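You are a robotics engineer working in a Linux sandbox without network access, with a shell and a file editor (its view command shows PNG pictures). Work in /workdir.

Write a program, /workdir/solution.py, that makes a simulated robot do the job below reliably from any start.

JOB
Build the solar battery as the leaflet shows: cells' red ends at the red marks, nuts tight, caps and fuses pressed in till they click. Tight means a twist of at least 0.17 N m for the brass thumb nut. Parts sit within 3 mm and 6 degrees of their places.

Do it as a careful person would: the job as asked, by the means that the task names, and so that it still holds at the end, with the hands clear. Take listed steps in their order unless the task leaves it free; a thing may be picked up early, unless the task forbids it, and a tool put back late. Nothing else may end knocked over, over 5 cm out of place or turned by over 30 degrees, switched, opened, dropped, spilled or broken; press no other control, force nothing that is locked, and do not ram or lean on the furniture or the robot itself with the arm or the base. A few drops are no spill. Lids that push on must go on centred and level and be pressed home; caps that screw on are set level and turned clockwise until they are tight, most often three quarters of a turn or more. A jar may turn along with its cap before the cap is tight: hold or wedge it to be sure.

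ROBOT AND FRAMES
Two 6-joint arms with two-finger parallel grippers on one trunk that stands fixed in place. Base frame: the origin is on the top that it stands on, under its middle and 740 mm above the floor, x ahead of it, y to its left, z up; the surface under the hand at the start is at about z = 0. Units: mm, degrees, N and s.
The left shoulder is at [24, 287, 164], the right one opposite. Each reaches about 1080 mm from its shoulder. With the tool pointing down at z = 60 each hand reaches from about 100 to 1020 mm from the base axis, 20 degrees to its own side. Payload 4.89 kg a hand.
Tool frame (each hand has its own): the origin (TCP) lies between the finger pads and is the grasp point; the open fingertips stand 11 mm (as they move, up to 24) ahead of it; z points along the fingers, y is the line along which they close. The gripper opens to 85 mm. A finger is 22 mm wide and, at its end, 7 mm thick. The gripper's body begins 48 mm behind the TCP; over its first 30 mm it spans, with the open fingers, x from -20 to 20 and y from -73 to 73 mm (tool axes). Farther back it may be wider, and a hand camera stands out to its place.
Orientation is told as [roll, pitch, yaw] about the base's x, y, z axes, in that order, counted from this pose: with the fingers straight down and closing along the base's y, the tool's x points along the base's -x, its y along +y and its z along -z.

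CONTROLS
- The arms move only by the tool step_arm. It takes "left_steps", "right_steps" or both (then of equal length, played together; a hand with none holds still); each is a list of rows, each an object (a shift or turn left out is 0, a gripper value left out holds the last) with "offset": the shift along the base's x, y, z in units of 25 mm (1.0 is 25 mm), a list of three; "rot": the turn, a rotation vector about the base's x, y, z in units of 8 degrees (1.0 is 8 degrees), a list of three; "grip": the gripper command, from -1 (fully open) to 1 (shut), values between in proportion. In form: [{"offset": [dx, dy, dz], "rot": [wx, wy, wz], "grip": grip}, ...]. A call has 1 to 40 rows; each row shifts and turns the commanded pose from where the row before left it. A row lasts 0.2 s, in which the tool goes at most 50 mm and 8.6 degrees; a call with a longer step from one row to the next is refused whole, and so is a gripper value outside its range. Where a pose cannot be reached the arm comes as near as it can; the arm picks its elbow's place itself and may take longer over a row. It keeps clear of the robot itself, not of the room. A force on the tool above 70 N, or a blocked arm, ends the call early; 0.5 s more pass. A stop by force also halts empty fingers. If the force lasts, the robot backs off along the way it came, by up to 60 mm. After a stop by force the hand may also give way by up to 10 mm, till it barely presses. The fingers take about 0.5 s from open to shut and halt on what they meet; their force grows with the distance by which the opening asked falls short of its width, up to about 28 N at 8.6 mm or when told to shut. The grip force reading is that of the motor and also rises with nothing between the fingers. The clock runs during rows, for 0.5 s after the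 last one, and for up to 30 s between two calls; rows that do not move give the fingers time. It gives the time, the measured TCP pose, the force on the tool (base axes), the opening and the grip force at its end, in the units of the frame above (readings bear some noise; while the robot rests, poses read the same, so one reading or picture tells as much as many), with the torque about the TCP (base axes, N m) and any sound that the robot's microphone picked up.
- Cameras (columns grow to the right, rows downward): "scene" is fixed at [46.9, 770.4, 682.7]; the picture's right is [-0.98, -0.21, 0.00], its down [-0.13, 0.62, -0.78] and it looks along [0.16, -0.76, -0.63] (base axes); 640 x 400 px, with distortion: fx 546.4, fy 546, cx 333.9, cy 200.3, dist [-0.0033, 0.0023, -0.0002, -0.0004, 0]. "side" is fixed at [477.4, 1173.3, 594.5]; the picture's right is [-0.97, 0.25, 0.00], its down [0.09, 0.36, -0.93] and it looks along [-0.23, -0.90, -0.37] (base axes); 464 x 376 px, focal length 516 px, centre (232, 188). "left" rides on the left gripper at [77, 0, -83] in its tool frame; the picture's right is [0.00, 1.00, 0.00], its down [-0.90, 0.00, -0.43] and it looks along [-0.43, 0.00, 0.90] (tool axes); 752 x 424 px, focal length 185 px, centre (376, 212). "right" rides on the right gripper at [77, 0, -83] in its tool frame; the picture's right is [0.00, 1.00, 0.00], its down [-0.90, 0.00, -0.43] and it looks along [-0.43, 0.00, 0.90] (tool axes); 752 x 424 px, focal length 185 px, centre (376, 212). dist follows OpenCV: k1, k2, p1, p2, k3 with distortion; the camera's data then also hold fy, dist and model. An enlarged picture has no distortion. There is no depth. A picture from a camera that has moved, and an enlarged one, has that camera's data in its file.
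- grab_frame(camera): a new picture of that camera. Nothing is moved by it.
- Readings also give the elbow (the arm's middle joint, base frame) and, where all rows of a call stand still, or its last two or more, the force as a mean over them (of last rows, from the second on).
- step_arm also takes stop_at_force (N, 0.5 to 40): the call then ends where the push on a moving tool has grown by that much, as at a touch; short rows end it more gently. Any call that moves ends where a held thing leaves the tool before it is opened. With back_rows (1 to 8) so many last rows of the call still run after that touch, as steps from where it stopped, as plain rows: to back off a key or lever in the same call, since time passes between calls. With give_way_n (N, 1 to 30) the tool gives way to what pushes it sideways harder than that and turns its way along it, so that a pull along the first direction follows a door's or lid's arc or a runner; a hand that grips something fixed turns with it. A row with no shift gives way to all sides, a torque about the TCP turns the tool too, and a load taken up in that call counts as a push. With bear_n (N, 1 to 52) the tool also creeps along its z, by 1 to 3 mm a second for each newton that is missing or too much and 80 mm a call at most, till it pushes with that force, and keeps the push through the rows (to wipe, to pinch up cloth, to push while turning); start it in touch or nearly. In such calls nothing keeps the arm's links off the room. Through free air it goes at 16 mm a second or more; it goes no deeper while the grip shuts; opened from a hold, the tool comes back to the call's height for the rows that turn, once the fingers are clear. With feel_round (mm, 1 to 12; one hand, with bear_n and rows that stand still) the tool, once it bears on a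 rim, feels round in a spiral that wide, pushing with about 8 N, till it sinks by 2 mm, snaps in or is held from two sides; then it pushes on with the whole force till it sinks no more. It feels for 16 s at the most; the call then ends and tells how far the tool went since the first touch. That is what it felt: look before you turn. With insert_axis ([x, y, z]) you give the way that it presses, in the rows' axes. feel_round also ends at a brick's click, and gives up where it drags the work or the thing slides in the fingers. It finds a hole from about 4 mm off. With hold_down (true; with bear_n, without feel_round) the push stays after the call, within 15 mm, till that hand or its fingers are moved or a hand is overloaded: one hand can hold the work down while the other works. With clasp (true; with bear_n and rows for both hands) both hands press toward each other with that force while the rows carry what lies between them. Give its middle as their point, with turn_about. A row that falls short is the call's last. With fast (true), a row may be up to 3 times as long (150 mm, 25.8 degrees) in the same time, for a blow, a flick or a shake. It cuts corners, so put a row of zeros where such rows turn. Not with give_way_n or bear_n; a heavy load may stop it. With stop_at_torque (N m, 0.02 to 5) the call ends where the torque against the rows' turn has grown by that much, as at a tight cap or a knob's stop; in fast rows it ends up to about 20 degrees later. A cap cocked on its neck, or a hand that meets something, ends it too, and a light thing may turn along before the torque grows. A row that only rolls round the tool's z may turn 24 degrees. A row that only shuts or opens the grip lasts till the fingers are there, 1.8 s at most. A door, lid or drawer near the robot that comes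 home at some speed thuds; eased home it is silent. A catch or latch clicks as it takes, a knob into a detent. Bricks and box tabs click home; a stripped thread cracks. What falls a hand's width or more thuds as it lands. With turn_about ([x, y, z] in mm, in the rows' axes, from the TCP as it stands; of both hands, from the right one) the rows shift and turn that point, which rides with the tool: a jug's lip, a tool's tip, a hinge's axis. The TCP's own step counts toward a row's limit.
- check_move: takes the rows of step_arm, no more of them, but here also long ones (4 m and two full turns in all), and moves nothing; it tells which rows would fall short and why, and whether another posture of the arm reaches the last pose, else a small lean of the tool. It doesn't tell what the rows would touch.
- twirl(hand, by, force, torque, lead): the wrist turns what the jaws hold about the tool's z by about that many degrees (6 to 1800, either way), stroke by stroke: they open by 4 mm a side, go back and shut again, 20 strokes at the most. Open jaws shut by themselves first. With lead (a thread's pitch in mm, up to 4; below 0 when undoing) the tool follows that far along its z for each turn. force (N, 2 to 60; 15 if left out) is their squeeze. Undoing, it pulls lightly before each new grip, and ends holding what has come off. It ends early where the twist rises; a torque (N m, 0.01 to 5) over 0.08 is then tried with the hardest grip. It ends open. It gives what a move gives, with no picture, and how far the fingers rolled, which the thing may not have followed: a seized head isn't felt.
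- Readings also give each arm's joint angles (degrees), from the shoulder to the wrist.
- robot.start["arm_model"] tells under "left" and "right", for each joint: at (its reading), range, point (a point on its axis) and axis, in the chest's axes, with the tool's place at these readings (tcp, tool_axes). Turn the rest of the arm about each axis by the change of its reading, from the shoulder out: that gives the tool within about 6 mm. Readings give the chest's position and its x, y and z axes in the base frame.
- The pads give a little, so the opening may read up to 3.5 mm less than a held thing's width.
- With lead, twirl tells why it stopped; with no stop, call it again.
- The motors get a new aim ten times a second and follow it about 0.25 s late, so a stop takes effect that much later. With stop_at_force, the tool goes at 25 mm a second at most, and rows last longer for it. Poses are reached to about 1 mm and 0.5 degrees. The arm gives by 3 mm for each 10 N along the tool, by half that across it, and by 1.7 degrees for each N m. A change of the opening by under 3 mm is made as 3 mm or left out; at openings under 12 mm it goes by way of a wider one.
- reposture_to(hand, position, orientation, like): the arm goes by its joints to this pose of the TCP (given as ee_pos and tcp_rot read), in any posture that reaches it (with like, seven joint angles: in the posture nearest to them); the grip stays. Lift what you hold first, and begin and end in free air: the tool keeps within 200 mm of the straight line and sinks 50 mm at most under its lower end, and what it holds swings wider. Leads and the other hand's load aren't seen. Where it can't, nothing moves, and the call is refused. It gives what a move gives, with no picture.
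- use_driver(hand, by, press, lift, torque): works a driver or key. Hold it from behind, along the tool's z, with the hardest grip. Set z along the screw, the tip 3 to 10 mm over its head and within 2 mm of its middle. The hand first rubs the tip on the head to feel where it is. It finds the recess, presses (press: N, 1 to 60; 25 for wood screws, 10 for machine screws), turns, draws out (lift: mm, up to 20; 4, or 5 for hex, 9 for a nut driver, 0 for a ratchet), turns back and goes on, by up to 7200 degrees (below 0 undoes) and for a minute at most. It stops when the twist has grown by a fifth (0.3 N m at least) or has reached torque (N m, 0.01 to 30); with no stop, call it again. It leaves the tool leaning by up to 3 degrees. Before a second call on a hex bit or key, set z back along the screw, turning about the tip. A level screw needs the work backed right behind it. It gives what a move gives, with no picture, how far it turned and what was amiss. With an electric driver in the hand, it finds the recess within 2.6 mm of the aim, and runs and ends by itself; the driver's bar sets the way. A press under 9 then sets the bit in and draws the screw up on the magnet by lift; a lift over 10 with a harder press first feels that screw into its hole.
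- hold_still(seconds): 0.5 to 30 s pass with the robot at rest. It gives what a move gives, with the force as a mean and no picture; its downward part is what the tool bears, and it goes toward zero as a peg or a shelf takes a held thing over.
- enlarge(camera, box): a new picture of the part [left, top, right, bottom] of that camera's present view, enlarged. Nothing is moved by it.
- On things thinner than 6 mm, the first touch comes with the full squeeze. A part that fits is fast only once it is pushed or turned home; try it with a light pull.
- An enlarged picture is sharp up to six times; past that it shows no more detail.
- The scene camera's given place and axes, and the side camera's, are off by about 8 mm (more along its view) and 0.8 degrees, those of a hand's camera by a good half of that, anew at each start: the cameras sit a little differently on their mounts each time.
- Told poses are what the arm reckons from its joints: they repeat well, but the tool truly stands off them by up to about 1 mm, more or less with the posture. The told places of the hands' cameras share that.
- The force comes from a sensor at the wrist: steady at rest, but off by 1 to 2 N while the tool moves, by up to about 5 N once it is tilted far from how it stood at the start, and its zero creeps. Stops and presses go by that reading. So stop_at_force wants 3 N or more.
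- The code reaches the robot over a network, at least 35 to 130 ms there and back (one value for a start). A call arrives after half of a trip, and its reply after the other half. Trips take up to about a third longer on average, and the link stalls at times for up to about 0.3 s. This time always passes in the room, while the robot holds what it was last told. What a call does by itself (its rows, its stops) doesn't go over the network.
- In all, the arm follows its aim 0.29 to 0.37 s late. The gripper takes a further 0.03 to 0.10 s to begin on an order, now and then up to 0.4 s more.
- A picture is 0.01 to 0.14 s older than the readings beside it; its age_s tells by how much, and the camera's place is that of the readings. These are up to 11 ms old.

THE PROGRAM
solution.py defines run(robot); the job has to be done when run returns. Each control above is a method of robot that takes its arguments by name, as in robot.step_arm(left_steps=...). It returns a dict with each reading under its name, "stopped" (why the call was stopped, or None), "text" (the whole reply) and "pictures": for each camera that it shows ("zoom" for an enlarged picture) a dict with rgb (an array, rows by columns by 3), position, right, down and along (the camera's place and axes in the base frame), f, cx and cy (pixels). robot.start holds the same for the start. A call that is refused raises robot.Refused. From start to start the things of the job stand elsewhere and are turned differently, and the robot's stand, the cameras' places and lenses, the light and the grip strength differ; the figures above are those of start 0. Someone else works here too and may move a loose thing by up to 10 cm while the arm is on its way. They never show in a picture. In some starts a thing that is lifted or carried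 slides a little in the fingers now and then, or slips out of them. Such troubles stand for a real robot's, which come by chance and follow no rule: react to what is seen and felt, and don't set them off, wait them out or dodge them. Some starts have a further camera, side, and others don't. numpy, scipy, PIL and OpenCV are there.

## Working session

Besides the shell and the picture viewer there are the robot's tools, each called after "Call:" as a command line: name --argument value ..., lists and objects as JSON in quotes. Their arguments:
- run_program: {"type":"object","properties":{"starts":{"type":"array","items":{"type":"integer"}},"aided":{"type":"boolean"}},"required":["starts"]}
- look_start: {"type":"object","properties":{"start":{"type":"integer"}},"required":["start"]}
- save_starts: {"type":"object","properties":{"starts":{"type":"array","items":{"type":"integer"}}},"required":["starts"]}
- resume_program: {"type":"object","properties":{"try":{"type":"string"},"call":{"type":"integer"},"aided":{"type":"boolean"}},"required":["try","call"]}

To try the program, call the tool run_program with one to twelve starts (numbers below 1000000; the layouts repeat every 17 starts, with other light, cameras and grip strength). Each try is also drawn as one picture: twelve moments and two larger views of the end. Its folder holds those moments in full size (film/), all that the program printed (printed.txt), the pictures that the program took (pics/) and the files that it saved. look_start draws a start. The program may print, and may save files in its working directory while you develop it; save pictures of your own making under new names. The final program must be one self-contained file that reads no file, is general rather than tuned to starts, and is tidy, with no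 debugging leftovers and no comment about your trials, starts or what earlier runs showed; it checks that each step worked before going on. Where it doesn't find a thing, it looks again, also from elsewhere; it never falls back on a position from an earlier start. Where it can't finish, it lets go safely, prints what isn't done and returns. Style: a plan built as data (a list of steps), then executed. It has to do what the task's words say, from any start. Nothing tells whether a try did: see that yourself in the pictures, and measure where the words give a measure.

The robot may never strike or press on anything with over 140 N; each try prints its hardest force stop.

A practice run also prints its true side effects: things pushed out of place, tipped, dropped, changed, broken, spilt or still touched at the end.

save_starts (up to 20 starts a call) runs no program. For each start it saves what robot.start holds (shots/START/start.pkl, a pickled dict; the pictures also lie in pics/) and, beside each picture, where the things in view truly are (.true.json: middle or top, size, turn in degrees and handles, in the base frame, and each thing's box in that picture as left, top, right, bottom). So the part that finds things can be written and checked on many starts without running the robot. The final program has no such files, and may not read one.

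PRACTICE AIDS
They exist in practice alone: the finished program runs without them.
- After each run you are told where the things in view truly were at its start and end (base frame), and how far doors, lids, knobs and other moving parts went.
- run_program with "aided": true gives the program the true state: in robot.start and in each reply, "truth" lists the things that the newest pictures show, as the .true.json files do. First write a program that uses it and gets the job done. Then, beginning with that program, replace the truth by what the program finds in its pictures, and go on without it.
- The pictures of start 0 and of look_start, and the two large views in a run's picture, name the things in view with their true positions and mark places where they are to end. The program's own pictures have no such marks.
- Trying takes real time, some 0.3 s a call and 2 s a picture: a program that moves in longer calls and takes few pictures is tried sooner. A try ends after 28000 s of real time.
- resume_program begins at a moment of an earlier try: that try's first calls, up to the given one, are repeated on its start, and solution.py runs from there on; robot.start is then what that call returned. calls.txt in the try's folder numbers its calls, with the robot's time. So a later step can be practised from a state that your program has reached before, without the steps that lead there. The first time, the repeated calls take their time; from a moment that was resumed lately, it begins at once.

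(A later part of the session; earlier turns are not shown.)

```bash
cd /workdir/dev; cat src/60_job.py
```

```text
# ---------------------------------------------------------------- doing the job

class Job(Bench):
    """Carries out the steps of the plan."""
    ATTEMPTS = 10
    TIGHT = 0.25

    def __init__(self, robot):
        super().__init__(robot)
        self.held = None

    def install(self, step):
        """Tries until the step's part sits in its seat; tells whether it does."""
        for _ in range(self.ATTEMPTS):
            try:
                if self.attempt(step):
                    return True
            except Trouble as trouble:
                print(f"{step.label}: {trouble}")
                self.let_go()
        return False

    def attempt(self, step):
        """Takes a part to the step's seat or, if it lies badly for that, to a better place; tells whether it is mounted."""
        if not any(thing.part is step.part for thing in self.loose):
            self.survey()
        candidates = [thing for thing in self.loose if thing.part is step.part]
        if not candidates:
            raise Trouble(f"no {step.part.name} is to be seen")
        thing = max(candidates, key=lambda each: each.support - each.tilt / 300 + each.corners[:, 2].min() / 200)
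        rough = self.surroundings(thing).to_seat(thing, step, self.seat(step), self.arms)
        thing, views = self.inspect(thing, *(([rough.arm], thing.pose @ rough.grip) if rough else (self.arms,)))
        carry = self.choose(step, thing)
        self.pick(thing, carry, views)
        if carry.staged:
            self.set_down(carry.target)
            return False
        self.insert(step, thing, carry)
        return self.complete(step, thing, carry.arm)

    def choose(self, step, thing):
        """A carry to the seat or else one to the table that leads on to the seat."""
        around, seat = self.surroundings(thing), self.seat(step)
        direct = around.to_seat(thing, step, seat, self.arms)
        if direct and direct.cost < 5:
            return direct
        options = [(direct.cost - 4, direct)] if direct else []
        spots = self.table.free_spots(thing, self.parts(thing), seat[:3, 3])
        as_it_lies = shift(*-thing.centre[:2], -thing.corners[:, 2].min()) @ thing.pose
        for rest in [resting(thing.part, up) for up in thing.part.rests[int(step.lean > 0):][:2]] + [as_it_lies]:
            rough = rest is as_it_lies
            if rough and options:
                break
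            for carry in around.to_table(thing, rough_grips(thing) if rough else grips_of(thing.part), rest, spots)[:5]:
                placed = Thing(thing.part, carry.target)
                onward = around.to_seat(placed, step, seat, self.arms)
                if onward or rough or placed.tilt < thing.tilt - 45:
                    options.append((carry.cost / 2 + (onward.cost if onward else 20), dataclasses.replace(carry, rough=rough)))
        if not options:
            thing.support -= 0.2
            raise Trouble(f"the {thing.part.name} can't be reached")
        return min(options, key=lambda option: option[0])[1]

    def pick(self, thing, carry, views):
        arm = carry.arm
        self.travel(arm, thing.pose @ carry.grip, opening=carry.opening)
        tool = thing.pose @ carry.grip
        clear = 15 + thing.corners[:, 2].max() - tip_height(tool, carry.opening)
        self.descend(arm, shift(z=clear) @ tool, 8)
        view, others = arm.picture(thing.corners), self.parts(thing)
        in_view = hidden(inner_points(thing), arm, arm.pose, others + [view.hand]) < 0.4
        if in_view and not fit([thing], [view], others, (2, 2, 0.2, 0.5, 0.5, 2), (2.5, 1.5)):
            raise Trouble(f"the {thing.part.name} has been moved")
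        tool = thing.pose @ carry.grip
        self.descend(arm, tool, 6, slack=2)
        arm.grip(0)
        slip = step_between(inverse(carry.grip), inverse(arm.pose) @ thing.pose)
        carry.grip = inverse(moved(inverse(carry.grip), slip * [1, 0, 1, 0, 1, 0]))
        if carry.rough:
            carry.width = max(arm.width, 10)
        if not -3.5 < arm.width - carry.width < 2.5:
            arm.shunned.append((tool, 1.5))
            arm.grip(carry.opening)
            raise Trouble(f"the jaws didn't get hold of the {thing.part.name}")
        self.held = (thing, carry, thing.pose)

    def descend(self, arm, tool, force, slack=0.0):
        """Goes down to a pose where nothing should be in the way."""
        if tool[2, 3] < arm.aim[2, 3] and arm.lower(tool, force, 5) and arm.pose[2, 3] - tool[2, 3] > slack:
            arm.shunned.append((tool, 1.5))
            raise Trouble(f"the {arm.name} hand met something on its way down")

    def carry_to(self, target):
        """Takes the held thing to the clear height over a pose."""
        thing, carry, _ = self.held
        thing.pose = carry.arm.pose @ inverse(carry.grip)
        try:
            self.travel(carry.arm, target @ carry.grip, thing)
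        finally:
            thing.pose = carry.arm.pose @ inverse(carry.grip)
        if carry.arm.width < carry.width - 5:
            raise Trouble(f"the {thing.part.name} slipped out")

    def release(self):
        thing, carry, _ = self.held
        thing.pose, self.held = carry.arm.pose @ inverse(carry.grip), None
        carry.arm.grip(carry.width + Surroundings.RELEASE)

    def set_down(self, target):
        _, carry, _ = self.held
        self.carry_to(target)
        carry.arm.lower(shift(z=12) @ target @ carry.grip, 8, 5)
        carry.arm.lower(shift(z=-3) @ target @ carry.grip, 4, 1.5)
        self.release()

    def let_go(self):
        """Puts what is held back where it came from; of what has fallen, notes where to look for it."""
        if self.held:
            thing, carry, origin = self.held
            try:
                if carry.arm.width > carry.width - 5:
                    self.set_down(origin)
            except Trouble:
                carry.arm.lower(shift(z=-thing.corners[:, 2].min()) @ carry.arm.aim, 6, 5)
            if self.held:
                self.release()
                thing.pose = shift(*thing.centre[:2], 3) @ resting(thing.part, Z)

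    def line_up(self, step, thing, carry):
        """Looks at the held part over its seat; gives the tool's pose that would seat it."""
        arm, spin = carry.arm, pose(rotation=(inverse(self.seat(step)) @ carry.target)[:3, :3])
        places = [shift(*side * step.aside * (carry.target @ carry.grip)[:3, 1]) @ carry.target for side in (1, -1)]
        self.carry_to(min(places, key=lambda each: self.room.strain(arm, (shift(z=60) @ each @ carry.grip)[None])[0]))
        seated = Thing(thing.part, carry.target)
        view = arm.picture(np.vstack([seated.corners, thing.corners]), 45 if thing.part.radius < 100 else 5)
        if not self.follow_base([view], thing):
            self.loose = []
            raise Trouble("the base has been moved")
        firm, slid = Thing(thing.part, thing.pose), Thing(thing.part, thing.pose)
        fit([firm], [view], self.parts(thing), (0.4, 0.2, 0.25, 0.2, 0.4, 0.2), (1.5, 1, 1), arm.pose[:3, :3])
        fit([slid], [view], self.parts(thing), (2, 0.2, 2, 0.3, 5, 0.3), (5, 3, 1.5, 1), arm.pose[:3, :3])
        best = slid if slid.support > firm.support + 0.12 else firm
        thing.pose, thing.support = best.pose, best.support
        if best.support < SURE:
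            raise Trouble(f"the {thing.part.name} has slid in the fingers")
        carry.grip = inverse(thing.pose) @ arm.pose
        carry.target = self.seat(step) @ spin
        if step.aside:
            self.carry_to(carry.target)
        return carry.target @ carry.grip

    def insert(self, step, thing, carry):
        """Puts the held part into its seat, feeling round for it if need be, and lets go."""
        arm, weight = carry.arm, 8 if thing.part is CELL else 4
        hops = [radius * np.array([np.cos(spin), np.sin(spin)]) for radius, count in ((0, 1), (0.9, 6), (1.8, 9))
                for spin in np.linspace(0, 2 * np.pi, count, endpoint=False)]
        for some in (hops[:1], hops):
            tool = self.line_up(step, thing, carry)
            for hop in some:
                arm.move([shift(*hop, step.entry + 4) @ tool], pace=8)
                arm.lower(shift(*hop, -1) @ tool, weight, 1.5)
                if 1.5 < arm.pose[2, 3] - tool[2, 3] < max((step.entry + step.let_go) / 2, step.entry - 4):
                    arm.bear(15, 2, give_way_n=3)
                if arm.pose[2, 3] - tool[2, 3] < step.let_go:
                    return self.release()
                arm.move([shift(z=4) @ arm.pose])
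        raise Trouble(f"the {thing.part.name} doesn't go in")

    def complete(self, step, thing, arm):
        """Tightens or presses the part as the step asks, and checks that it sits."""
        for _ in range(3):
            firm = {"tighten": self.tighten, "press": self.press}.get(step.finish, lambda *_: True)(step, thing, arm)
            error = self.check(step, thing, arm)
            if norm(error[:2]) > 2.5 or norm(error[3:]) > 10:
                break
            if firm and abs(error[2]) < 2 and norm(error[3:]) < 5:
                self.loose.remove(thing)
                self.mounted[step] = thing
                return True
            if not step.finish:
                self.press(step, thing, arm)
        raise Trouble(f"the {thing.part.name} doesn't sit right")

    def check(self, step, thing, arm):
        """Looks at a part that should be in its seat; gives how far it is from there."""
        views = self.look(thing, 45 if thing.part.radius < 100 else 5, [arm])
        self.follow_base(views)
        others = self.parts(thing)
        spins = self.seat(step) @ turns_of(step.part)
        seat = spins[np.argmax(spins[:, :3, 0] @ thing.pose[:3, 0])]
        best = Thing(thing.part, seat)
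        fit([best], views, others, (0.6, 0.6, 0.4, 0.05, 0.05, 1), (2, 1.5, 1))
        raised = [Thing(thing.part, shift(z=share * step.entry) @ seat) for share in (0.3, 0.65, 1)]
        for each in raised:
            fit([each], views, others, (3, 3, 3, 4, 4, 4))
        best = max([best] + [each for each in raised if each.support > best.support + 0.1], key=standing)
        if best.support < SURE:
            raise Trouble(f"the {thing.part.name} isn't in its seat")
        thing.pose, thing.support = best.pose, best.support
        return step_between(seat, thing.pose) * [1, 1, 1, 1, 1, thing.part.symmetry < ROUND]

    def stand_over(self, point, arm, opening, turning):
        """Brings an upright hand to just above a point, and gives the arm and its pose with the fingertips at the point."""
        around = self.surroundings()
        tools = np.array([shift(*point + fingertip(opening) * Z) @ turn(Z, yaw) @ TOOL_DOWN for yaw in range(0, 360, 15)])
        options = []
        for each in self.arms:
            costs = around.arm_cost(each, tools)
            rolls = each.posture(np.vstack([tools, each.aim[None]]))[0][:, 3]
            blocked = np.mean(np.isinf(costs[abs(rolls[:-1]) < 160])) * turning
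            costs = costs + abs(rolls[:-1] - rolls[-1]) / 200 + 2 * (each is not arm) + 20 * blocked
            options.append((costs.min(), each, tools[costs.argmin()]))
        cost, arm, tool = min(options, key=lambda option: option[0])
        if np.isinf(cost):
            raise Trouble("no hand can stand upright there")
        self.travel(arm, tool, opening=opening)
        self.make_way(arm, tools)
        return arm, tool

    def press(self, step, thing, arm):
        """Presses the part down with shut fingers; tells whether it has clicked."""
        top = self.seat(step)[:3, 3] * [1, 1, 0] + thing.corners[:, 2].max() * Z
        if not arm.clicked:
            arm, tool = self.stand_over(top, arm, 0, False)
            arm.lower(shift(z=-step.entry) @ tool, 5)
            for force in (30, 52) if step.finish else (15,):
                if not arm.clicked:
                    arm.bear(force, 2.5)
            arm.move([shift(z=15) @ tool], pace=10)
        return arm.clicked

    def tighten(self, step, thing, arm):
        """Runs the nut down its stud; tells whether it has come tight."""
        top = self.seat(step)[:3, 3] * [1, 1, 0] + thing.corners[:, 2].max() * Z
        arm, tool = self.stand_over(top - 6.5 * Z, arm, 34, True)
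        self.descend(arm, tool, 6, slack=2)
        lowest = self.seat(step)[2, 3] + 9 + fingertip(24)
        for _ in range(5):
            if arm.twirl(self.TIGHT):
                return True
            if arm.pose[2, 3] < lowest:
                break
        return False

    def withdraw(self):
        """Takes both hands up and away from the work."""
        for arm in self.arms:
            if arm not in self.room.parked:
                with contextlib.suppress(Trouble):
                    self.travel(arm, self.room.stands[arm][0], parking=True)


def run(robot):
    job = Job(robot)
    remaining = list(PLAN)
    while remaining:
        for arm in job.arms:
            arm.clicked = False
        if not job.install(remaining[0]):
            break
        remaining.pop(0)
    job.withdraw()
    print("Not done: " + ", ".join(step.label for step in remaining) if remaining else "The battery is built.")
```

```bash
cd /workdir/dev; cat src/50_bench.py
```

```text
# ---------------------------------------------------------------- knowing where things are

class Bench:
    """The arms and all that is known of the table; moves the cameras about to keep that knowledge fresh."""
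    SURVEYS = ((0, 0), (120, 15), (-120, -15), (60, 30))

    def __init__(self, robot):
        self.arms = [Arm(robot, "left"), Arm(robot, "right")]
        self.room = Room(robot, self.arms)
        self.span = (self.arms[1].pose[1, 3] - 100, min(self.arms[0].pose[1, 3] + 300, 680))
        self.base, self.table, self.surveys = None, None, 0
        self.loose, self.mounted = [], {}

    @property
    def assembly(self):
        return [self.base, *self.mounted.values()] if self.base else []

    def parts(self, *without):
        return [thing for thing in self.assembly + self.loose if thing not in without]

    def surroundings(self, *without):
        return Surroundings(self.room, self.parts(*without) + (self.table.fixtures if self.table else []))

    def travel(self, arm, tool, load=None, opening=None, parking=False):
        """Takes the hand up, and then over everything to the pose or to the clear height above it."""
        around = self.surroundings(load)
        points = None if load is None else apply(inverse(arm.pose), load.corners)
        risen, above = around.lifted(np.array([arm.aim, tool]), points)
        way = around.lifted(self.room.way(arm, risen, above), points)
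        if risen[2, 3] > arm.aim[2, 3] + 1:
            arm.move([risen], pace=20)
        if not parking:
            self.make_way(arm, [*way, tool])
        if not arm.reaches([*way, tool]):
            arm.shunned.append((tool, np.inf))
            raise Trouble(f"the {arm.name} hand can't get there")
        self.room.parked.pop(arm, None)
        arm.move(list(way), opening=opening, pace=30 if load else 45)

    def make_way(self, arm, tools):
        """Has the other arm stand aside for these poses of the arm."""
        other, number = self.room.other(arm), self.room.stand_for(arm, tools)
        if self.room.parked.get(other) != number:
            self.travel(other, self.room.stands[other][number], parking=True)
            self.room.parked[other] = number

    def sweep(self):
        """Pictures of the whole table; each sweep takes them from other places than the one before."""
        offset, yaw = self.SURVEYS[self.surveys % len(self.SURVEYS)]
        self.surveys += 1
        count = int(np.ceil((self.span[1] - self.span[0]) / 250)) + 1
        stations = np.clip(np.linspace(*self.span, count) + offset, *self.span)
        views = []
        for arm in self.arms:
            mine = sorted((y for y in stations if (y - np.median(stations)) * arm.side > -10), key=lambda y: -arm.side * y)
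            shots = [(shift(x, y, 335) @ turn(Z, yaw) @ turn(Y, tilt) @ TOOL_DOWN, edges)
                     for y in mine for x, tilt, edges in ((340, 10, (20, 310)), (440, 0, (270, 590)))]
            taken = []
            for tool, edges in shots:
                if np.isfinite(self.room.strain(arm, tool[None])[0]):
                    self.travel(arm, tool, opening=85)
                    taken.append(arm.picture([(x, tool[1, 3] + y, 0) for x in edges for y in (-215, 215)], 0))
            if arm.table_colour is None:
                arm.table_colour = table_colour([view.rgb for view in taken])
            views += taken
        return views

    def survey(self):
        """Finds the base and all loose parts afresh."""
        views = self.sweep()
        self.find_base(views)
        self.table = self.table or Table(views)
        for arm in self.arms[::-1]:
            if not arm.calibrated:
                self.calibrate(arm)
        self.loose = identify(FAMILIES, views, self.assembly, self.on_table)

    def on_table(self, point):
        return 40 < point[0] < self.table.back - 3 and abs(point[1] - self.base.centre[1]) < 620

    def find_base(self, views):
        """Finds the base, with what is mounted on it, wherever it stands in the views."""
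        solids = [dataclasses.replace(solid, colour="any", centre=apply(step.seat, solid.centre))
                  for step in self.mounted for solid in step.part.solids]
        built = Part("battery", BASE.solids + solids, BASE.spots) if solids else BASE
        groups = [[view for view in views if view.arm is arm] for arm in self.arms] + [[view] for view in views]
        found = [thing for group in groups for thing in search(built, group, [], lambda point: True, (-6, 4))]
        if not found:
            raise Trouble("the base is not to be seen")
        best = max(found, key=standing).pose
        level = shift(*best[:2, 3]) @ turn(Z, np.degrees(np.arctan2(best[1, 0], best[0, 0])))
        self.base = self.base or Thing(BASE, level)
        change = level @ inverse(self.base.pose)
        for thing in self.assembly:
            thing.pose = change @ thing.pose

    def calibrate(self, arm):
        """Looks at the base from six sides to learn how the camera sits on the hand."""
        around, plates = self.surroundings(), self.base.centre * [1, 1, 0] + 84 * Z
        tools = around.lifted(np.array([arm.viewpoint(plates, height, yaw, 8, aside) for yaw in range(0, 360, 30)
                                        for height in (150, 270) for aside in (-25, 0, 25)]))
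        tools = tools[self.room.strain(arm, tools) < 0.6]
        traits = np.c_[tools[:, :3, 3] / 100, 1.5 * tools[:, :2, 0]]
        chosen = [0]
        while len(chosen) < min(6, len(tools)):
            chosen.append(norm(traits[:, None] - traits[chosen]).min(1).argmax())
        if len(chosen) > 1:
            views = []
            for tool in sorted(tools[chosen], key=lambda each: arm.posture(each[None])[0][0, 3]):
                self.travel(arm, tool)
                views.append(arm.picture(self.base.corners, 5))
            arm.calibrated = calibrate(arm, views, self.base)

    def look(self, thing, margin, arms, like=None):
        """Two pictures of the thing from places that see it unhindered; like: a tool pose to stay near to."""
        around, others = self.surroundings(), self.parts(thing)
        height = max(240 - thing.centre[2], 150, 1.7 * thing.part.radius, 1.9 * margin)
        options = []
        for arm, yaw, tilt in itertools.product(arms, range(0, 360, 30), (0, 20, -20)):
            tools = around.lifted(np.array([arm.viewpoint(thing.centre, height, yaw, ahead, aside, tilt)
                                            for ahead, aside in ((-5, -12), (22, 12))]))
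            cost = self.room.strain(arm, tools).sum() + abs(tilt) / 30 + (tools[:, 2, 3].mean() - thing.centre[2]) / 100
            if np.isfinite(cost):
                rolls = arm.posture(np.array([tools[1], arm.aim if like is None else like]))[0][:, 3]
                cost += np.ptp(rolls) / 200 + 4 * sum(hidden(inner_points(thing), arm, tool, others) for tool in tools)
                options.append((cost, arm, tools))
        if not options:
            raise Trouble(f"no camera gets near the {thing.part.name}")
        _, arm, tools = min(options, key=lambda option: option[0])
        views = []
        for tool in tools:
            self.travel(arm, tool, opening=85)
            views.append(arm.picture(thing.corners, margin))
        return views

    def inspect(self, thing, arms, like=None):
        """Looks closely at where a loose thing was seen, and round about if it has gone; gives it as it lies now."""
        families = [family for family in FAMILIES if thing.part in family]
        levels = sorted({3, max(3, round(thing.corners[:, 2].min() / 15) * 15)})
        for margin in (18, 130, 18):
            views = self.look(thing, margin, arms, like)
            self.loose = [other for other in self.loose if other is not thing]
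            reach, centre = thing.part.radius + margin, thing.centre
            found = identify(families, views, self.parts(), lambda point: norm((point - centre)[:2]) < reach, levels, 12)
            unmoved = Thing(thing.part, thing.pose)
            fit([unmoved], views, self.parts(), (3, 3, 3, 4, 4, 4), (4, 2.5, 1.5, 1))
            if all(standing(unmoved) > standing(each) for each in found if overlap(each, unmoved)):
                found = [each for each in found if not overlap(each, unmoved)] + [unmoved]
            found = [each for each in found if each.support > SURE + 2 / each.part.radius
                     and not any(overlap(each, other) for other in self.loose)]
            self.loose += found
            alike = [each for each in found if each.part is thing.part]
            if alike:
                thing = max(alike, key=standing)
                if margin < 100:
                    return thing, views
            elif margin > 100:
                break
        raise Trouble(f"the {thing.part.name} is not where it was")

    def follow_base(self, views, *others):
        """Fits the base and what is mounted on it to the views."""
        others = self.loose + [thing for thing in others if thing not in self.loose]
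        play = (3, 3, 1.5, 0.3, 0.3, 2) if len(views) > 1 else (3, 3, 0.3, 0.2, 0.2, 2)
        before = [thing.pose for thing in self.assembly]
        if fit(self.assembly, views, others, play):
            return True
        for thing, frame in zip(self.assembly, before):
            thing.pose = frame
        return False

    def seat(self, step):
        """The step's seat, on the studs as they really stand."""
        seat = self.base.pose @ step.seat
        studs = [(apply(self.base.pose @ other.seat, stud), apply(thing.pose, stud))
                 for other, thing in self.mounted.items() if other.part is CELL for stud in ((0, 33, 85), (0, -33, 85))]
        studs += [(apply(self.base.pose, post),) * 2 for post in ((104, 33, 94), (-104, -33, 94))]
        studs = np.array([each for each in studs if norm((each[0] - seat[:3, 3])[:2]) < 30])
        if not len(studs):
            return seat
        drawn, real = studs[:, 0] * [1, 1, 0], studs[:, 1] * [1, 1, 0]
        twist = np.degrees(np.cross(unit(drawn[0] - drawn[-1]), unit(real[0] - real[-1])))
        return moved(seat, np.r_[np.mean(real - drawn, 0), twist])
```

```bash
cd /workdir/dev; cat src/30_vision.py
```

```text
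# ---------------------------------------------------------------- seeing

# For each colour, one or two ranges of hue, saturation and brightness (its logarithm, against the table's).
EVERY = (-999, 999)
COLOURS = {
    "any": [(EVERY, EVERY, EVERY)],
    "clear": [(EVERY, (-1, 0.45), EVERY)],
    "steel": [(EVERY, (-1, 0.35), EVERY)],
    "grey": [(EVERY, (-1, 0.3), EVERY)],
    "white": [(EVERY, (-1, 0.26), (0.42, 9))],
    "black": [((-80, 25), (0.05, 0.3), (-9, 0.0)), (EVERY, (-1, 0.4), (-9, -0.45))],
    "red": [((-18, 15), (0.5, 9), EVERY)],
    "orange": [((17, 39), (0.72, 9), EVERY)],
    "copper": [((17, 39), (0.68, 9), EVERY), ((22, 60), (0.12, 1), (0.88, 9))],
    "brass": [((38, 64), (0.68, 1.9), EVERY), ((44, 70), (0.25, 1), (0.85, 9))],
    "yellow": [((41, 66), (0.95, 9), EVERY), ((36, 60), (0.45, 1.2), (0.62, 9))],
    "green": [((62, 165), (0.3, 9), EVERY), ((55, 165), (0.12, 1), (0.25, 9))],
    "blue": [((-170, -115), (0.35, 9), EVERY), ((-170, -55), (0.13, 1), EVERY)],
    "wood": [((20, 42), (0.3, 0.66), (0, 0.95))],
    "paper": [((-90, 45), (0.04, 0.3), (0.1, 9)), (EVERY, (-1, 0.26), (0.42, 9))],
    "table": [(EVERY, (-1, 0.09), (-0.5, 0.35))],
}
COLOUR_NUMBER = {name: number for number, name in enumerate(COLOURS)}
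COLOUR_RANGES = np.array([(ranges * 2)[:2] for ranges in COLOURS.values()], np.float32)
TELLING = COLOUR_NUMBER["white"]
NOTHING = -1
SURE = 0.45


def camera_frame(picture):
    return pose(picture["position"], np.array([picture["right"], picture["down"], picture["along"]]).T)


def cast(solids, origins, rays):
    """For rays in the solids' frame: how far each goes to the first solid, and that solid's number."""
    rays = np.where(abs(rays) < 1e-6, 1e-6, rays).astype(np.float32)
    (dx, dy, dz), (ox, oy, oz) = np.moveaxis(rays, -1, 0), np.moveaxis(origins.astype(np.float32), -1, 0)
    per_x, per_y, per_z, per_flat = 1 / dx, 1 / dy, 1 / dz, 1 / (dx * dx + dy * dy)
    distance, number = np.full(dx.shape, np.inf, np.float32), np.full(dx.shape, NOTHING)
    for index, solid in enumerate(solids):
        (cx, cy, cz), (hx, hy, hz) = solid.centre.tolist(), solid.half.tolist()
        x, y, z = cx - ox, cy - oy, cz - oz
        if solid.round:
            middle = (x * dx + y * dy) * per_flat
            inside = (hx * hx - (x * dy - y * dx) ** 2 * per_flat) * per_flat
            chord = np.copysign(np.sqrt(abs(inside)), inside)
            near, far = middle - chord, middle + chord
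        else:
            at_x, at_y, span_x, span_y = x * per_x, y * per_y, hx * abs(per_x), hy * abs(per_y)
            near, far = np.maximum(at_x - span_x, at_y - span_y), np.minimum(at_x + span_x, at_y + span_y)
        at_z, span_z = z * per_z, hz * abs(per_z)
        near, far = np.maximum(near, at_z - span_z), np.minimum(far, at_z + span_z)
        hit = (near < far) & (near > 0) & (near < distance)
        distance[hit], number[hit] = near[hit], index
    return distance, number


def first_hits(things, eye, rays):
    """For rays from the eye: the distance, the thing's number, the solid's number and the colour of what they meet."""
    distance = np.full(len(rays), np.inf)
    owner, solid, colour = np.full((3, len(rays)), NOTHING)
    for index, thing in enumerate(things):
        offset = thing.centre - eye
        near = np.flatnonzero(offset @ offset - (rays @ offset) ** 2 < thing.part.radius ** 2)
        if len(near):
            reach, number = cast(thing.part.solids, apply(inverse(thing.pose), eye), rays[near] @ thing.pose[:3, :3])
            hit = reach < distance[near]
            near, number = near[hit], number[hit]
            distance[near], owner[near], solid[near] = reach[hit], index, number
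            colour[near] = np.array([COLOUR_NUMBER[each.colour] for each in thing.part.solids])[number]
    return distance, owner, solid, colour


def solid_edges(solid, eye, spacing):
    """Points and directions along a solid's edges and, for a cylinder, along its outline as seen from the eye."""
    def stations(half):
        count = int(np.clip(2 * half / spacing, 2 + 2 * (half > 6), 14))
        return (np.arange(count) + 0.5) * 2 / count - 1

    levels = (np.sign(solid.centre[2]),) if solid.half[2] < PAINT else (1, -1)
    if solid.round:
        spin = np.linspace(0, 2 * np.pi, int(np.clip(2 * np.pi * solid.half[0] / spacing, 8, 24)), endpoint=False)
        edges = [(np.c_[np.cos(spin), np.sin(spin), 0 * spin + z], np.c_[-np.sin(spin), np.cos(spin), 0 * spin])
                 for z in levels]
        away = (eye - solid.centre)[:2]
        bearing, graze = np.arctan2(away[1], away[0]), np.arccos(min(1, solid.half[0] / norm(away)))
        lines = [(2, (np.cos(bearing + side), np.sin(bearing + side), 0)) for side in (-graze, graze)]
    else:
        edges = []
        lines = [(axis, side * (Y, X)[axis] + z * Z) for axis in (0, 1) for side in (-1, 1) for z in levels]
        lines += [(2, (x, y, 0)) for x in (-1, 1) for y in (-1, 1)]
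    for axis, middle in lines:
        if solid.half[axis] > 1.5:
            along, direction = stations(solid.half[axis]), np.eye(3)[axis]
            edges.append((middle + np.outer(along, direction), np.tile(direction, (len(along), 1))))
    return solid.centre + solid.half * np.vstack([each[0] for each in edges]), np.vstack([each[1] for each in edges])


class View:
    """A picture of a hand's camera, with the pose that the hand had."""

    def __init__(self, arm, picture):
        self.arm, self.tool, self.rgb = arm, arm.pose, picture["rgb"]
        self.focal, self.middle = picture["f"], np.array([picture["cx"], picture["cy"]]) - 0.5
        self.size = np.array(self.rgb.shape[1::-1])
        self.hand = Thing(gripper(round(arm.width)), self.tool)
        self.maps = {}

    @property
    def frame(self):
        return self.tool @ self.arm.mount

    @property
    def eye(self):
        return self.frame[:3, 3]

    def project(self, points):
        local = apply(inverse(self.frame), points)
        return self.middle + self.focal * local[..., :2] / np.maximum(local[..., 2:], 1e-3)

    def rays(self, pixels):
        flat = (pixels - self.middle) / self.focal
        return unit(np.concatenate([flat, np.ones_like(flat[..., :1])], -1)) @ self.frame[:3, :3].T

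    def on_level(self, pixels, height):
        rays = self.rays(pixels)
        return self.eye + rays * (height - self.eye[2]) / np.minimum(rays[..., 2:], -0.05)

    def scale(self, points):
        """Pixels to the millimetre at the points."""
        return self.focal / np.maximum(apply(inverse(self.frame), points)[..., 2], 1)

    def contains(self, pixels, margin=0):
        return ((pixels >= margin) & (pixels <= self.size - 1 - margin)).all(-1)

    def sample(self, pixels):
        """The colours at a two-dimensional array of pixels."""
        return cv2.remap(self.rgb, pixels.astype(np.float32), None, cv2.INTER_LINEAR,
                         borderMode=cv2.BORDER_REPLICATE).astype(np.float32)

    def tones(self, rgb):
        """Hue, saturation and brightness of colours, with the camera's cast and gain taken out."""
        red, green, blue = np.moveaxis(np.log((rgb + 6) / (self.arm.table_colour + 6)), -1, 0)
        a, b = red - (green + blue) / 2, 0.866 * (green - blue)
        return np.stack([np.degrees(np.arctan2(b, a)), np.hypot(a, b), np.maximum(np.maximum(red, green), blue)], -1)

    def colour_map(self, colour):
        """The likeness to a colour, from 0 to 255, at half the picture's size."""
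        if colour not in self.maps:
            tones = self.tones(cv2.pyrDown(self.rgb).astype(np.float32))
            self.maps[colour] = np.uint8(255 * likeness(tones, COLOUR_NUMBER[colour]))
        return self.maps[colour]

    def likeness_at(self, points, colour):
        """The likeness to a colour at a two-dimensional array of points; 0 beyond the picture."""
        return cv2.remap(self.colour_map(colour), np.float32(self.project(points) / 2), None, cv2.INTER_LINEAR) / 255

    def blobs(self, colour):
        """The middle pixel and the area in square millimetres of each patch of a colour."""
        mask = cv2.morphologyEx(np.uint8(self.colour_map(colour) > 127), cv2.MORPH_OPEN, np.ones((2, 2)))
        _, _, stats, middles = cv2.connectedComponentsWithStats(mask, connectivity=4)
        pixels = 2 * middles[1:] - 1
        return zip(pixels, 4 * stats[1:, cv2.CC_STAT_AREA] / self.scale(self.on_level(pixels, 20)) ** 2)


def likeness(tones, colour):
    """From 0 to 1: how well the tones suit the colour (a number, or an array of numbers)."""
    best = 0
    for ranges in np.moveaxis(COLOUR_RANGES[colour], -3, 0):
        match = 1
        for index, softness in enumerate((8, 0.08, 0.16)):
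            outside = np.maximum(ranges[..., index, 0] - tones[..., index], tones[..., index] - ranges[..., index, 1])
            match = match * np.clip(0.5 - outside / softness, 0, 1)
        best = np.maximum(best, match)
    return best


class Outline:
    """The edges that a view should show of a group of things, kept in the frame of the group's first thing."""

    def __init__(self, view, group, others):
        self.view = view
        eye, scene = view.eye, group + others + [view.hand]
        points, directions, owners = [], [], []
        for index, thing in enumerate(group):
            local_eye, spacing = apply(inverse(thing.pose), eye), np.clip(max(each.part.radius for each in group) / 12, 2.2, 8)
            for number, solid in enumerate(thing.part.solids):
                on, along = solid_edges(solid, local_eye, spacing)
                points.append(apply(thing.pose, on))
                directions.append(along @ thing.pose[:3, :3].T)
                owners.append(np.tile([index, number], (len(on), 1)))
        points, directions, owners = np.vstack(points), np.vstack(directions), np.vstack(owners)
        keep = view.contains(view.project(points), 3) & (norm(np.cross(directions, unit(points - eye))) > 0.25)
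        points, directions, owners = points[keep], directions[keep], owners[keep]
        across = unit(np.cross(directions, points - eye))
        sides = np.array([unit(points + side * across - eye) for side in (-0.5, 0.5)])
        depth, owner, solid, colour = (each.reshape(2, -1) for each in first_hits(scene, eye, sides.reshape(-1, 3)))
        depth = depth - norm(points - eye)
        own = (owner == owners[:, 0]) & (solid == owners[:, 1]) & (abs(depth) < 3)
        step = (depth > 3).any(0) | (colour[0] != colour[1])
        crease = own.all(0) & (abs(depth.sum(0)) > 0.4)
        keep = own.any(0) & (depth > -3).all(0) & (step | crease) & (owner < len(scene) - 1).all(0)
        bevels = np.array([group[index].part.solids[number].bevel for index, number in owners])
        axes = np.array([thing.pose[:3, :3] for thing in group])[owners[:, 0]]
        inward = across * (own[1] * 1 - own[0])[:, None] * (abs(across[:, None] @ axes).sum(-1) - 1)
        points = points + bevels[:, None] * inward
        back = inverse(group[0].pose)
        self.points, self.directions = apply(back, points[keep]), directions[keep] @ back[:3, :3].T
        self.colours, self.owners, self.inward, self.crease = colour[:, keep], owners[keep], inward[keep], own.all(0)[keep]
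        self.weights = np.where(step & (colour[0] != colour[1]), 1, np.where(own.all(0) & (bevels > 0), 0.1, 0.4))[keep]

    def measure(self, frame, reach):
        """Looks up to reach mm to either side of each edge for the picture's edge."""
        view = self.view
        points, directions = apply(frame, self.points), self.directions @ frame[:3, :3].T
        pixels = view.project(points)
        along = unit(view.project(points + 0.5 * directions) - pixels)
        across = along[:, ::-1] * [1, -1]
        across *= np.sign(np.sum(across * (view.project(points + np.cross(directions, unit(points - view.eye))) - pixels), 1))[:, None]
        span = max(reach * np.median(view.scale(points)), 2.0)
        pitch = max(0.5, span / 12)
        lag = max(1, round(1.5 / pitch))
        count = int(span / pitch) + 1
        offsets = np.arange(-count - 2 * lag, count + 2 * lag + 1) * pitch
        line = pixels[:, None] + offsets[:, None] * across[:, None]
        rgb = sum(view.sample(line + side * along[:, None]) for side in (-2.4, -1.2, 0, 1.2, 2.4)) / 5
        level = np.log(rgb + 25)
        contrast = norm(level[:, 3 * lag:-lag] - level[:, lag:-3 * lag])
        tones = view.tones(rgb)
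        fits = []
        for side, part in enumerate((tones[:, :-4 * lag], tones[:, 4 * lag:])):
            mine, other = self.colours[side], self.colours[1 - side]
            foreign = (mine == NOTHING) & (other >= TELLING)
            fit = likeness(part, np.where(foreign, other, np.maximum(mine, 0))[:, None])
            fits.append(np.where(foreign[:, None], 1 - 0.7 * fit, fit))
        offsets = offsets[2 * lag:-2 * lag]
        merit = np.sqrt(contrast) * (0.25 + fits[0] * fits[1]) * np.exp(-0.5 * (offsets / span) ** 2)
        peak = (contrast[:, 1:-1] >= contrast[:, :-2]) & (contrast[:, 1:-1] > contrast[:, 2:])
        best, row = (merit[:, 1:-1] * peak).argmax(1) + 1, np.arange(len(points))
        before, top, after = (contrast[row, best + each] for each in (-1, 0, 1))
        offset = offsets[best] + pitch * np.clip(0.5 * (before - after) / np.minimum(before + after - 2 * top, -1e-6), -1, 1)
        self.found = pixels + offset[:, None] * across
        self.strength = np.clip((top - 0.04) / 0.08, 0, 1) * peak[row, best - 1] * view.contains(self.found, 2)
        self.agreement = (fits[0] * fits[1])[row, best]

    def misses(self, frame):
        """How far each edge lies from the plane through the eye and its picture; also the points and planes."""
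        points, directions = apply(frame, self.points), self.directions @ frame[:3, :3].T
        planes = unit(np.cross(directions, self.view.rays(self.found)))
        return np.sum(planes * (points - self.view.eye), 1), points, planes

    def equations(self, frame, tolerance):
        """Weighted rows of the least squares for a step of the group and a step of the camera on the tool."""
        misses, points, planes = self.misses(frame)
        weights = self.weights * self.strength * (0.3 + 0.7 * self.agreement) / (1 + (misses / tolerance) ** 2)
        noise = np.hypot(0.2, 0.4 / np.median(self.view.scale(points)))
        weights = np.sqrt(weights * min(1, 60 / len(points))) / noise
        back, degree = self.view.tool[:3, :3], np.radians(1)
        rows = np.c_[planes, degree * np.cross(points - frame[:3, 3], planes), -planes @ back,
                     degree * np.cross(planes, points - self.view.eye) @ back]
        return rows * weights[:, None], -misses * weights

    def support(self, frame):
        """The weight of the edges that the picture bears out, and that of all edges."""
        misses, points, _ = self.misses(frame)
        near = np.exp(-0.5 * (misses / np.hypot(0.6, 0.8 / self.view.scale(points))) ** 2)
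        return np.array([np.sum(self.weights * self.strength * near * (0.3 + 0.7 * self.agreement)), self.weights.sum()])


def outlines_of(group, views, others):
    outlines = [Outline(view, group, others) for view in views]
    return [outline for outline in outlines if len(outline.points) >= 12]


def fit(group, views, others, play, reaches=(3, 1.5, 1), axes=np.eye(3)):
    """Moves a rigid group of things onto the views' edges; tells whether the views bear it out there.

    play: by how much the group may be off, as three shifts and three turns along the axes given.
    """
    lead = group[0]
    start, riders = lead.pose, [inverse(lead.pose) @ thing.pose for thing in group]
    stiffness = np.kron(np.eye(2), axes.T) / np.array(play)[:, None]
    for number, reach in enumerate(reaches):
        if number == 0 or reaches[number - 1] > 2:
            outlines = outlines_of(group, views, others)
        if not outlines:
            lead.support = 0.0
            return False
        for outline in outlines:
            outline.measure(lead.pose, reach)
        for tolerance in (reach / 2, reach / 3, reach / 3):
            rows, wants = zip(*(outline.equations(lead.pose, tolerance) for outline in outlines))
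            rows = np.vstack([each[:, :6] for each in rows] + [stiffness])
            wants = np.concatenate(wants + (stiffness @ step_between(lead.pose, start),))
            lead.pose = moved(lead.pose, np.linalg.solve(rows.T @ rows, rows.T @ wants))
        for thing, rider in zip(group[1:], riders[1:]):
            thing.pose = lead.pose @ rider
    borne, lead.weight = sum(outline.support(lead.pose) for outline in outlines)
    lead.support = borne / lead.weight
    return lead.support > SURE


def table_colour(pictures):
    """The most common colour in the pictures."""
    pixels = np.log(np.vstack([cv2.resize(rgb, (94, 53), interpolation=cv2.INTER_AREA).reshape(-1, 3) for rgb in pictures]) + 6.0)
    tones = np.c_[pixels[:, 0] - pixels[:, 1], pixels[:, 2] - pixels[:, 1], pixels[:, 1] / 8]
    seeds = tones[::len(tones) // 150]
    alike = norm(seeds[:, None] - tones[::5]) < 0.035
    return np.float32(np.exp(np.median(pixels[::5][alike[alike.sum(1).argmax()]], 0)) - 6)


@functools.lru_cache(None)
def skin(part):
    """For each telling colour of a part: points on its bare surface, and their normals scaled by their areas."""
    patches = {}
    for solid in part.solids:
        if COLOUR_NUMBER[solid.colour] < TELLING:
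            continue
        pitch = max(2.5, np.sort(solid.half)[1] / 3)
        stations = [(np.arange(count) + 0.5) * 2 / count - 1 for count in np.clip(2 * solid.half // pitch, 1, 50)]
        for axis, side in itertools.product(range(3), (-1, 1)):
            grid = np.array(list(itertools.product(*[[side] if each == axis else stations[each] for each in range(3)])))
            normals = np.tile(side * np.eye(3)[axis] * 4 * solid.half.prod() / solid.half[axis] / len(grid), (len(grid), 1))
            if solid.round and axis == 2:
                grid, normals = grid[norm(grid[:, :2]) < 1], normals[norm(grid[:, :2]) < 1]
            elif solid.round:
                grid[:, :2] = unit(grid[:, :2])
                normals = grid * [1, 1, 0] * norm(normals)[:, None] * np.pi / 4
            points = solid.centre + solid.half * grid
            bare = cast(part.solids, points + unit(normals), -unit(normals))[0] > 1 - PAINT / 2
            for other in part.solids:
                bare &= (other is solid) | (abs(points + unit(normals) - other.centre) > other.half).any(1)
            patches.setdefault(solid.colour, []).append(np.c_[points, normals][bare])
    return {colour: np.hsplit(np.vstack(each), 2) for colour, each in patches.items()}


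def colour_merit(part, poses, views):
    """For each pose: the area that shows the part's colours less the area that doesn't, and the worst colour's share."""
    turned = np.swapaxes(poses[:, :3, :3], 1, 2)
    areas, matches = np.zeros((2, len(skin(part)), len(poses)))
    for index, (colour, (points, normals)) in enumerate(skin(part).items()):
        points, normals = points @ turned + poses[:, None, :3, 3], normals @ turned
        for view in views:
            seen = np.maximum(np.sum(normals * unit(view.eye - points), -1), 0) * view.contains(view.project(points))
            areas[index] += seen.sum(1)
            matches[index] += np.sum(seen * view.likeness_at(points, colour), 1)
    shares = np.where(areas >= 0.12 * areas.sum(0), matches / (areas + 1), 1)
    return np.sum(matches - 0.5 * areas, 0), shares.min(0)


def climb(part, start, views, steps, halvings=3):
    """Improves a pose's colour merit by trying the steps (shift and turn) in blends, and halving them when none helps."""
    blends = np.array(list(itertools.product((0, -1, 1), repeat=len(steps)))) @ steps
    for _ in range(4 * halvings):
        poses = np.tile(start, (len(blends), 1, 1))
        turns = Rotation.from_rotvec(blends[:, 3:], degrees=True).as_matrix()
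        poses[:, :3, :3] = turns @ start[:3, :3]
        poses[:, :3, 3] = apply(start, part.centre) + blends[:, :3] - poses[:, :3, :3] @ part.centre
        merit, share = colour_merit(part, poses, views)
        start = poses[merit.argmax()]
        if merit.max() - merit[0] < 0.01 * abs(merit[0]):
            blends, halvings = blends / 2, halvings - 1
            if not halvings:
                break
    return start, merit.max(), share[merit.argmax()]


def resting(part, up):
    """The part's pose when it rests at the origin with that axis up."""
    tipped = turn(np.cross(up, Z), 90) if up[2] == 0 else turn(X, 90 - 90 * up[2])
    return shift(*-apply(tipped, part.centre)[:2], -apply(tipped, part.corners)[:, 2].min()) @ tipped


def strides(part):
    """Steps that suit the part's size: two along the table, one about the vertical and one upward."""
    length = 2.5 + part.radius / 20
    return np.diag([length, length, 3, 0, 0, min(200 / part.radius, 10)])[[0, 1, 5, 2]]


def guesses(part, view, pixel, spot, levels):
    """Poses in which the part would show the spot of colour at that pixel."""
    for up, level in itertools.product(part.rests, levels):
        rest = shift(z=level) @ resting(part, up)
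        on_axis = up[2] != 0 and not spot[:2].any()
        poses = np.array([turn(Z, spin) @ rest for spin in np.arange(0, 360 / part.symmetry if on_axis else 360, 15)])
        spots = poses[:, :3, :3] @ spot + poses[:, :3, 3]
        poses[:, :3, 3] += view.on_level(pixel, spots[0, 2]) - spots
        merit, share = colour_merit(part, poses, [view])
        peaks = np.flatnonzero((merit >= np.roll(merit, 1)) & (merit >= np.roll(merit, -1)) & (share > 0.3))
        for peak in peaks[np.argsort(-merit[peaks])][:4]:
            best, worth, share_there = climb(part, poses[peak], [view], strides(part)[:3], 2)
            if share_there > 0.45 and worth > 0:
                yield best


def inner_points(thing):
    corners = thing.corners
    return (corners[::2] + corners[1::2] + thing.centre) / 3


def hidden(points, arm, tool, others):
    """The share of the points that things or the arm itself hide from its camera when the tool has that pose."""
    eye, links = (tool @ arm.mount)[:3, 3], slice(WRIST.start)
    rays, balls = unit(points - eye), arm.balls(tool[None])[0, links] - eye
    along = np.clip(rays @ balls.T, 0, norm(points - eye)[:, None])
    behind_arm = (norm(along[..., None] * rays[:, None] - balls) < BALL_RADII[links] - 5).any(1)
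    return np.mean(behind_arm | (first_hits(others, eye, rays)[0] < norm(points - eye) - 12))


def best_views(points, views, others, count=3):
    """The views that show the points largest, taken from different places."""
    worth = np.array([view.contains(view.project(points), 4).mean() for view in views])
    for index in np.flatnonzero(worth):
        view = views[index]
        shown = worth[index] * (1 - hidden(points, view.arm, view.tool, others + [view.hand]))
        worth[index] = shown ** 2 * view.scale(points.mean(0))
    chosen = []
    for index in np.argsort(-worth):
        if worth[index] > 0.15 * worth.max() and all(norm(views[index].eye - view.eye) > 30 for view in chosen):
            chosen.append(views[index])
    return chosen[:count]


def standing(thing):
    """How well a fitted thing explains its pictures; upright poses get the benefit of the doubt."""
    return (thing.support - SURE / 2) * thing.weight ** 0.5 * (1.1 - thing.tilt / 900)


def distinct(part, poses):
    """The poses without those in which the part looks as in an earlier one."""
    kept = []
    for frame in poses:
        spins = frame @ turns_of(part)
        if all(norm(apply(other, part.corners) - corners).max() > 2 + part.radius / 20
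               for other in kept for corners in (apply(spin, part.corners) for spin in spins)):
            kept.append(frame)
    return kept


def fills(thing, point):
    local = apply(inverse(thing.pose), point)
    return any((abs(local - solid.centre) < solid.half).all() for solid in thing.part.solids if solid.colour != "clear")


def slanted(part, frame):
    """The pose, and the same tipped a little each way about the part's two level axes."""
    centre = apply(frame, part.centre)
    axes = frame[:3, np.argsort(abs(frame[2, :3]))[:2]].T
    return [frame] + [shift(*centre) @ turn(axis, angle) @ shift(*-centre) @ frame for axis in axes for angle in (-16, 16)]


def best_fit(part, poses, views, others, tries, levels):
    """The part in the best of the poses that the guesses lead to, or None. It is tried level first, then aslant."""
    best = Thing(part, np.eye(4))
    for freedom, play in ((3, (6, 6, 4, 0.1, 0.1, 8)), (4, (6, 6, 4, 8, 8, 8)))[:len(views)]:
        climbed = sorted((climb(part, each, views, strides(part)[:freedom]) for each in poses), key=lambda each: -each[1])
        poses = distinct(part, [each for each, merit, _ in climbed if merit > 0.5 * max(climbed[0][1], 0)])
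        things = [Thing(part, each) for each in poses[:tries]]
        for thing in things:
            fit([thing], views, others, play, (4, 2.5, 2, 1.5, 1))
            possible = (min(levels) - 6.5 < thing.corners[:, 2].min() < max(levels) + 9
                        and not any(fills(each, thing.centre) for each in others))
            thing.support *= possible * min(1, colour_merit(part, thing.pose[None], views)[1][0] / 0.55)
        things.sort(key=standing, reverse=True)
        if things and things[0].support > best.support + 0.07:
            best = things[0]
        if not 0.3 < best.support < 0.8:
            break
        poses = [each for thing in things[:tries // 3] for each in slanted(part, thing.pose)]
    return best if best.support > SURE else None


def levels_behind(view, pixel, others, levels):
    """The heights on which a thing seen at that pixel may rest; none if a known thing accounts for the colour there."""
    ray = view.rays(pixel[None])
    distance, owner, _, colour = (each[0] for each in first_hits(others + [view.hand], view.eye, ray))
    if owner == NOTHING:
        return levels
    point = view.eye + distance * ray
    return () if view.likeness_at(point[None], list(COLOURS)[colour])[0, 0] > 0.2 else (point[0, 2],)


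def search(part, views, known, wanted, levels, tries=4):
    """Things of that kind in the views, other than the known ones."""
    patches = [(order, -area, view, pixel, spot) for order, (colour, spot) in enumerate(part.spots) for view in views
               for pixel, area in view.blobs(colour)
               if 50 < area < 4 * part.radius ** 2 and wanted(view.on_level(pixel, np.mean(levels) + 7))]
    found = []
    for _, _, view, pixel, spot in sorted(patches, key=lambda patch: patch[:2]):
        others = known + found
        heights = levels_behind(view, pixel, others, levels)
        if heights:
            poses = list(guesses(part, view, pixel, np.array(spot), heights))
            chosen = poses and best_views(np.vstack([inner_points(Thing(part, each))[::3] for each in poses]), views, others)
            thing = best_fit(part, poses, chosen, others, tries, heights) if chosen else None
            twins = [other for other in found if thing and overlap(thing, other)]
            if thing and all(standing(thing) > standing(twin) for twin in twins):
                found = [other for other in found if other not in twins] + [thing]
    return found


def overlap(a, b):
    """Whether two things would fill the same room."""
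    def holds(one, other):
        offset = other.centre - one.centre
        offset[2] -= np.clip(offset[2], -8, 8)
        return (abs(offset @ one.pose[:3, :3]) < np.ptp(one.part.corners, axis=0) / 2 + 2).all()

    return holds(a, b) or holds(b, a)


def identify(families, views, known, wanted, levels=(3,), tries=4):
    """The things in the views, other than the known ones. Within a family, the best fit to a patch of colour wins."""
    found = []
    for family in families:
        rivals = [thing for part in family for thing in search(part, views, known + found, wanted, levels, tries)]
        for thing in sorted(rivals, key=standing, reverse=True):
            if not any(overlap(thing, other) for other in found):
                found.append(thing)
    return found


def calibrate(arm, views, base):
    """Corrects the camera's place on the tool so that views from several sides agree on where the base stands."""
    told, level = arm.mount, pose(base.pose[:3, 3] * [1, 1, 0], base.pose[:3, :3])
    stiffness = np.diag(1 / np.array([30, 30, 0.5, 0.1, 0.1, 10, 4, 4, 4, 0.5, 0.5, 0.5]))
    singly = [Thing(BASE, climb(BASE, base.pose, [view], strides(BASE)[:3])[0]) for view in views]
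    for thing, view in zip(singly, views):
        fit([thing], [view], [], (8, 8, 4, 1, 1, 3), (6, 3, 1.5))
    frames = [thing.pose for thing in singly]
    for tolerances in ((20, 10, 3, 1), (0.7, 0.4), (0.3, 0.3)):
        outlines = [Outline(view, [Thing(BASE, frame)], []) for view, frame in zip(views, frames)]
        for outline, frame in zip(outlines, frames):
            outline.measure(frame, 1.2)
        for tolerance in tolerances:
            rows, wants = zip(*(outline.equations(base.pose, tolerance) for outline in outlines))
            upright = turn(Z, np.degrees(np.arctan2(base.pose[1, 0], base.pose[0, 0])))[:3, :3]
            prior = np.r_[step_between(base.pose, pose(level[:3, 3], upright)), step_between(arm.mount, told)]
            rows, wants = np.vstack(rows + (stiffness,)), np.concatenate(wants + (stiffness @ prior,))
            step = np.linalg.solve(rows.T @ rows, rows.T @ wants)
            base.pose, arm.mount = moved(base.pose, step[:6]), moved(arm.mount, step[6:])
        frames = [base.pose] * len(views)
    borne, total = sum(outline.support(base.pose) for outline in outlines)
    return borne > SURE * total
```

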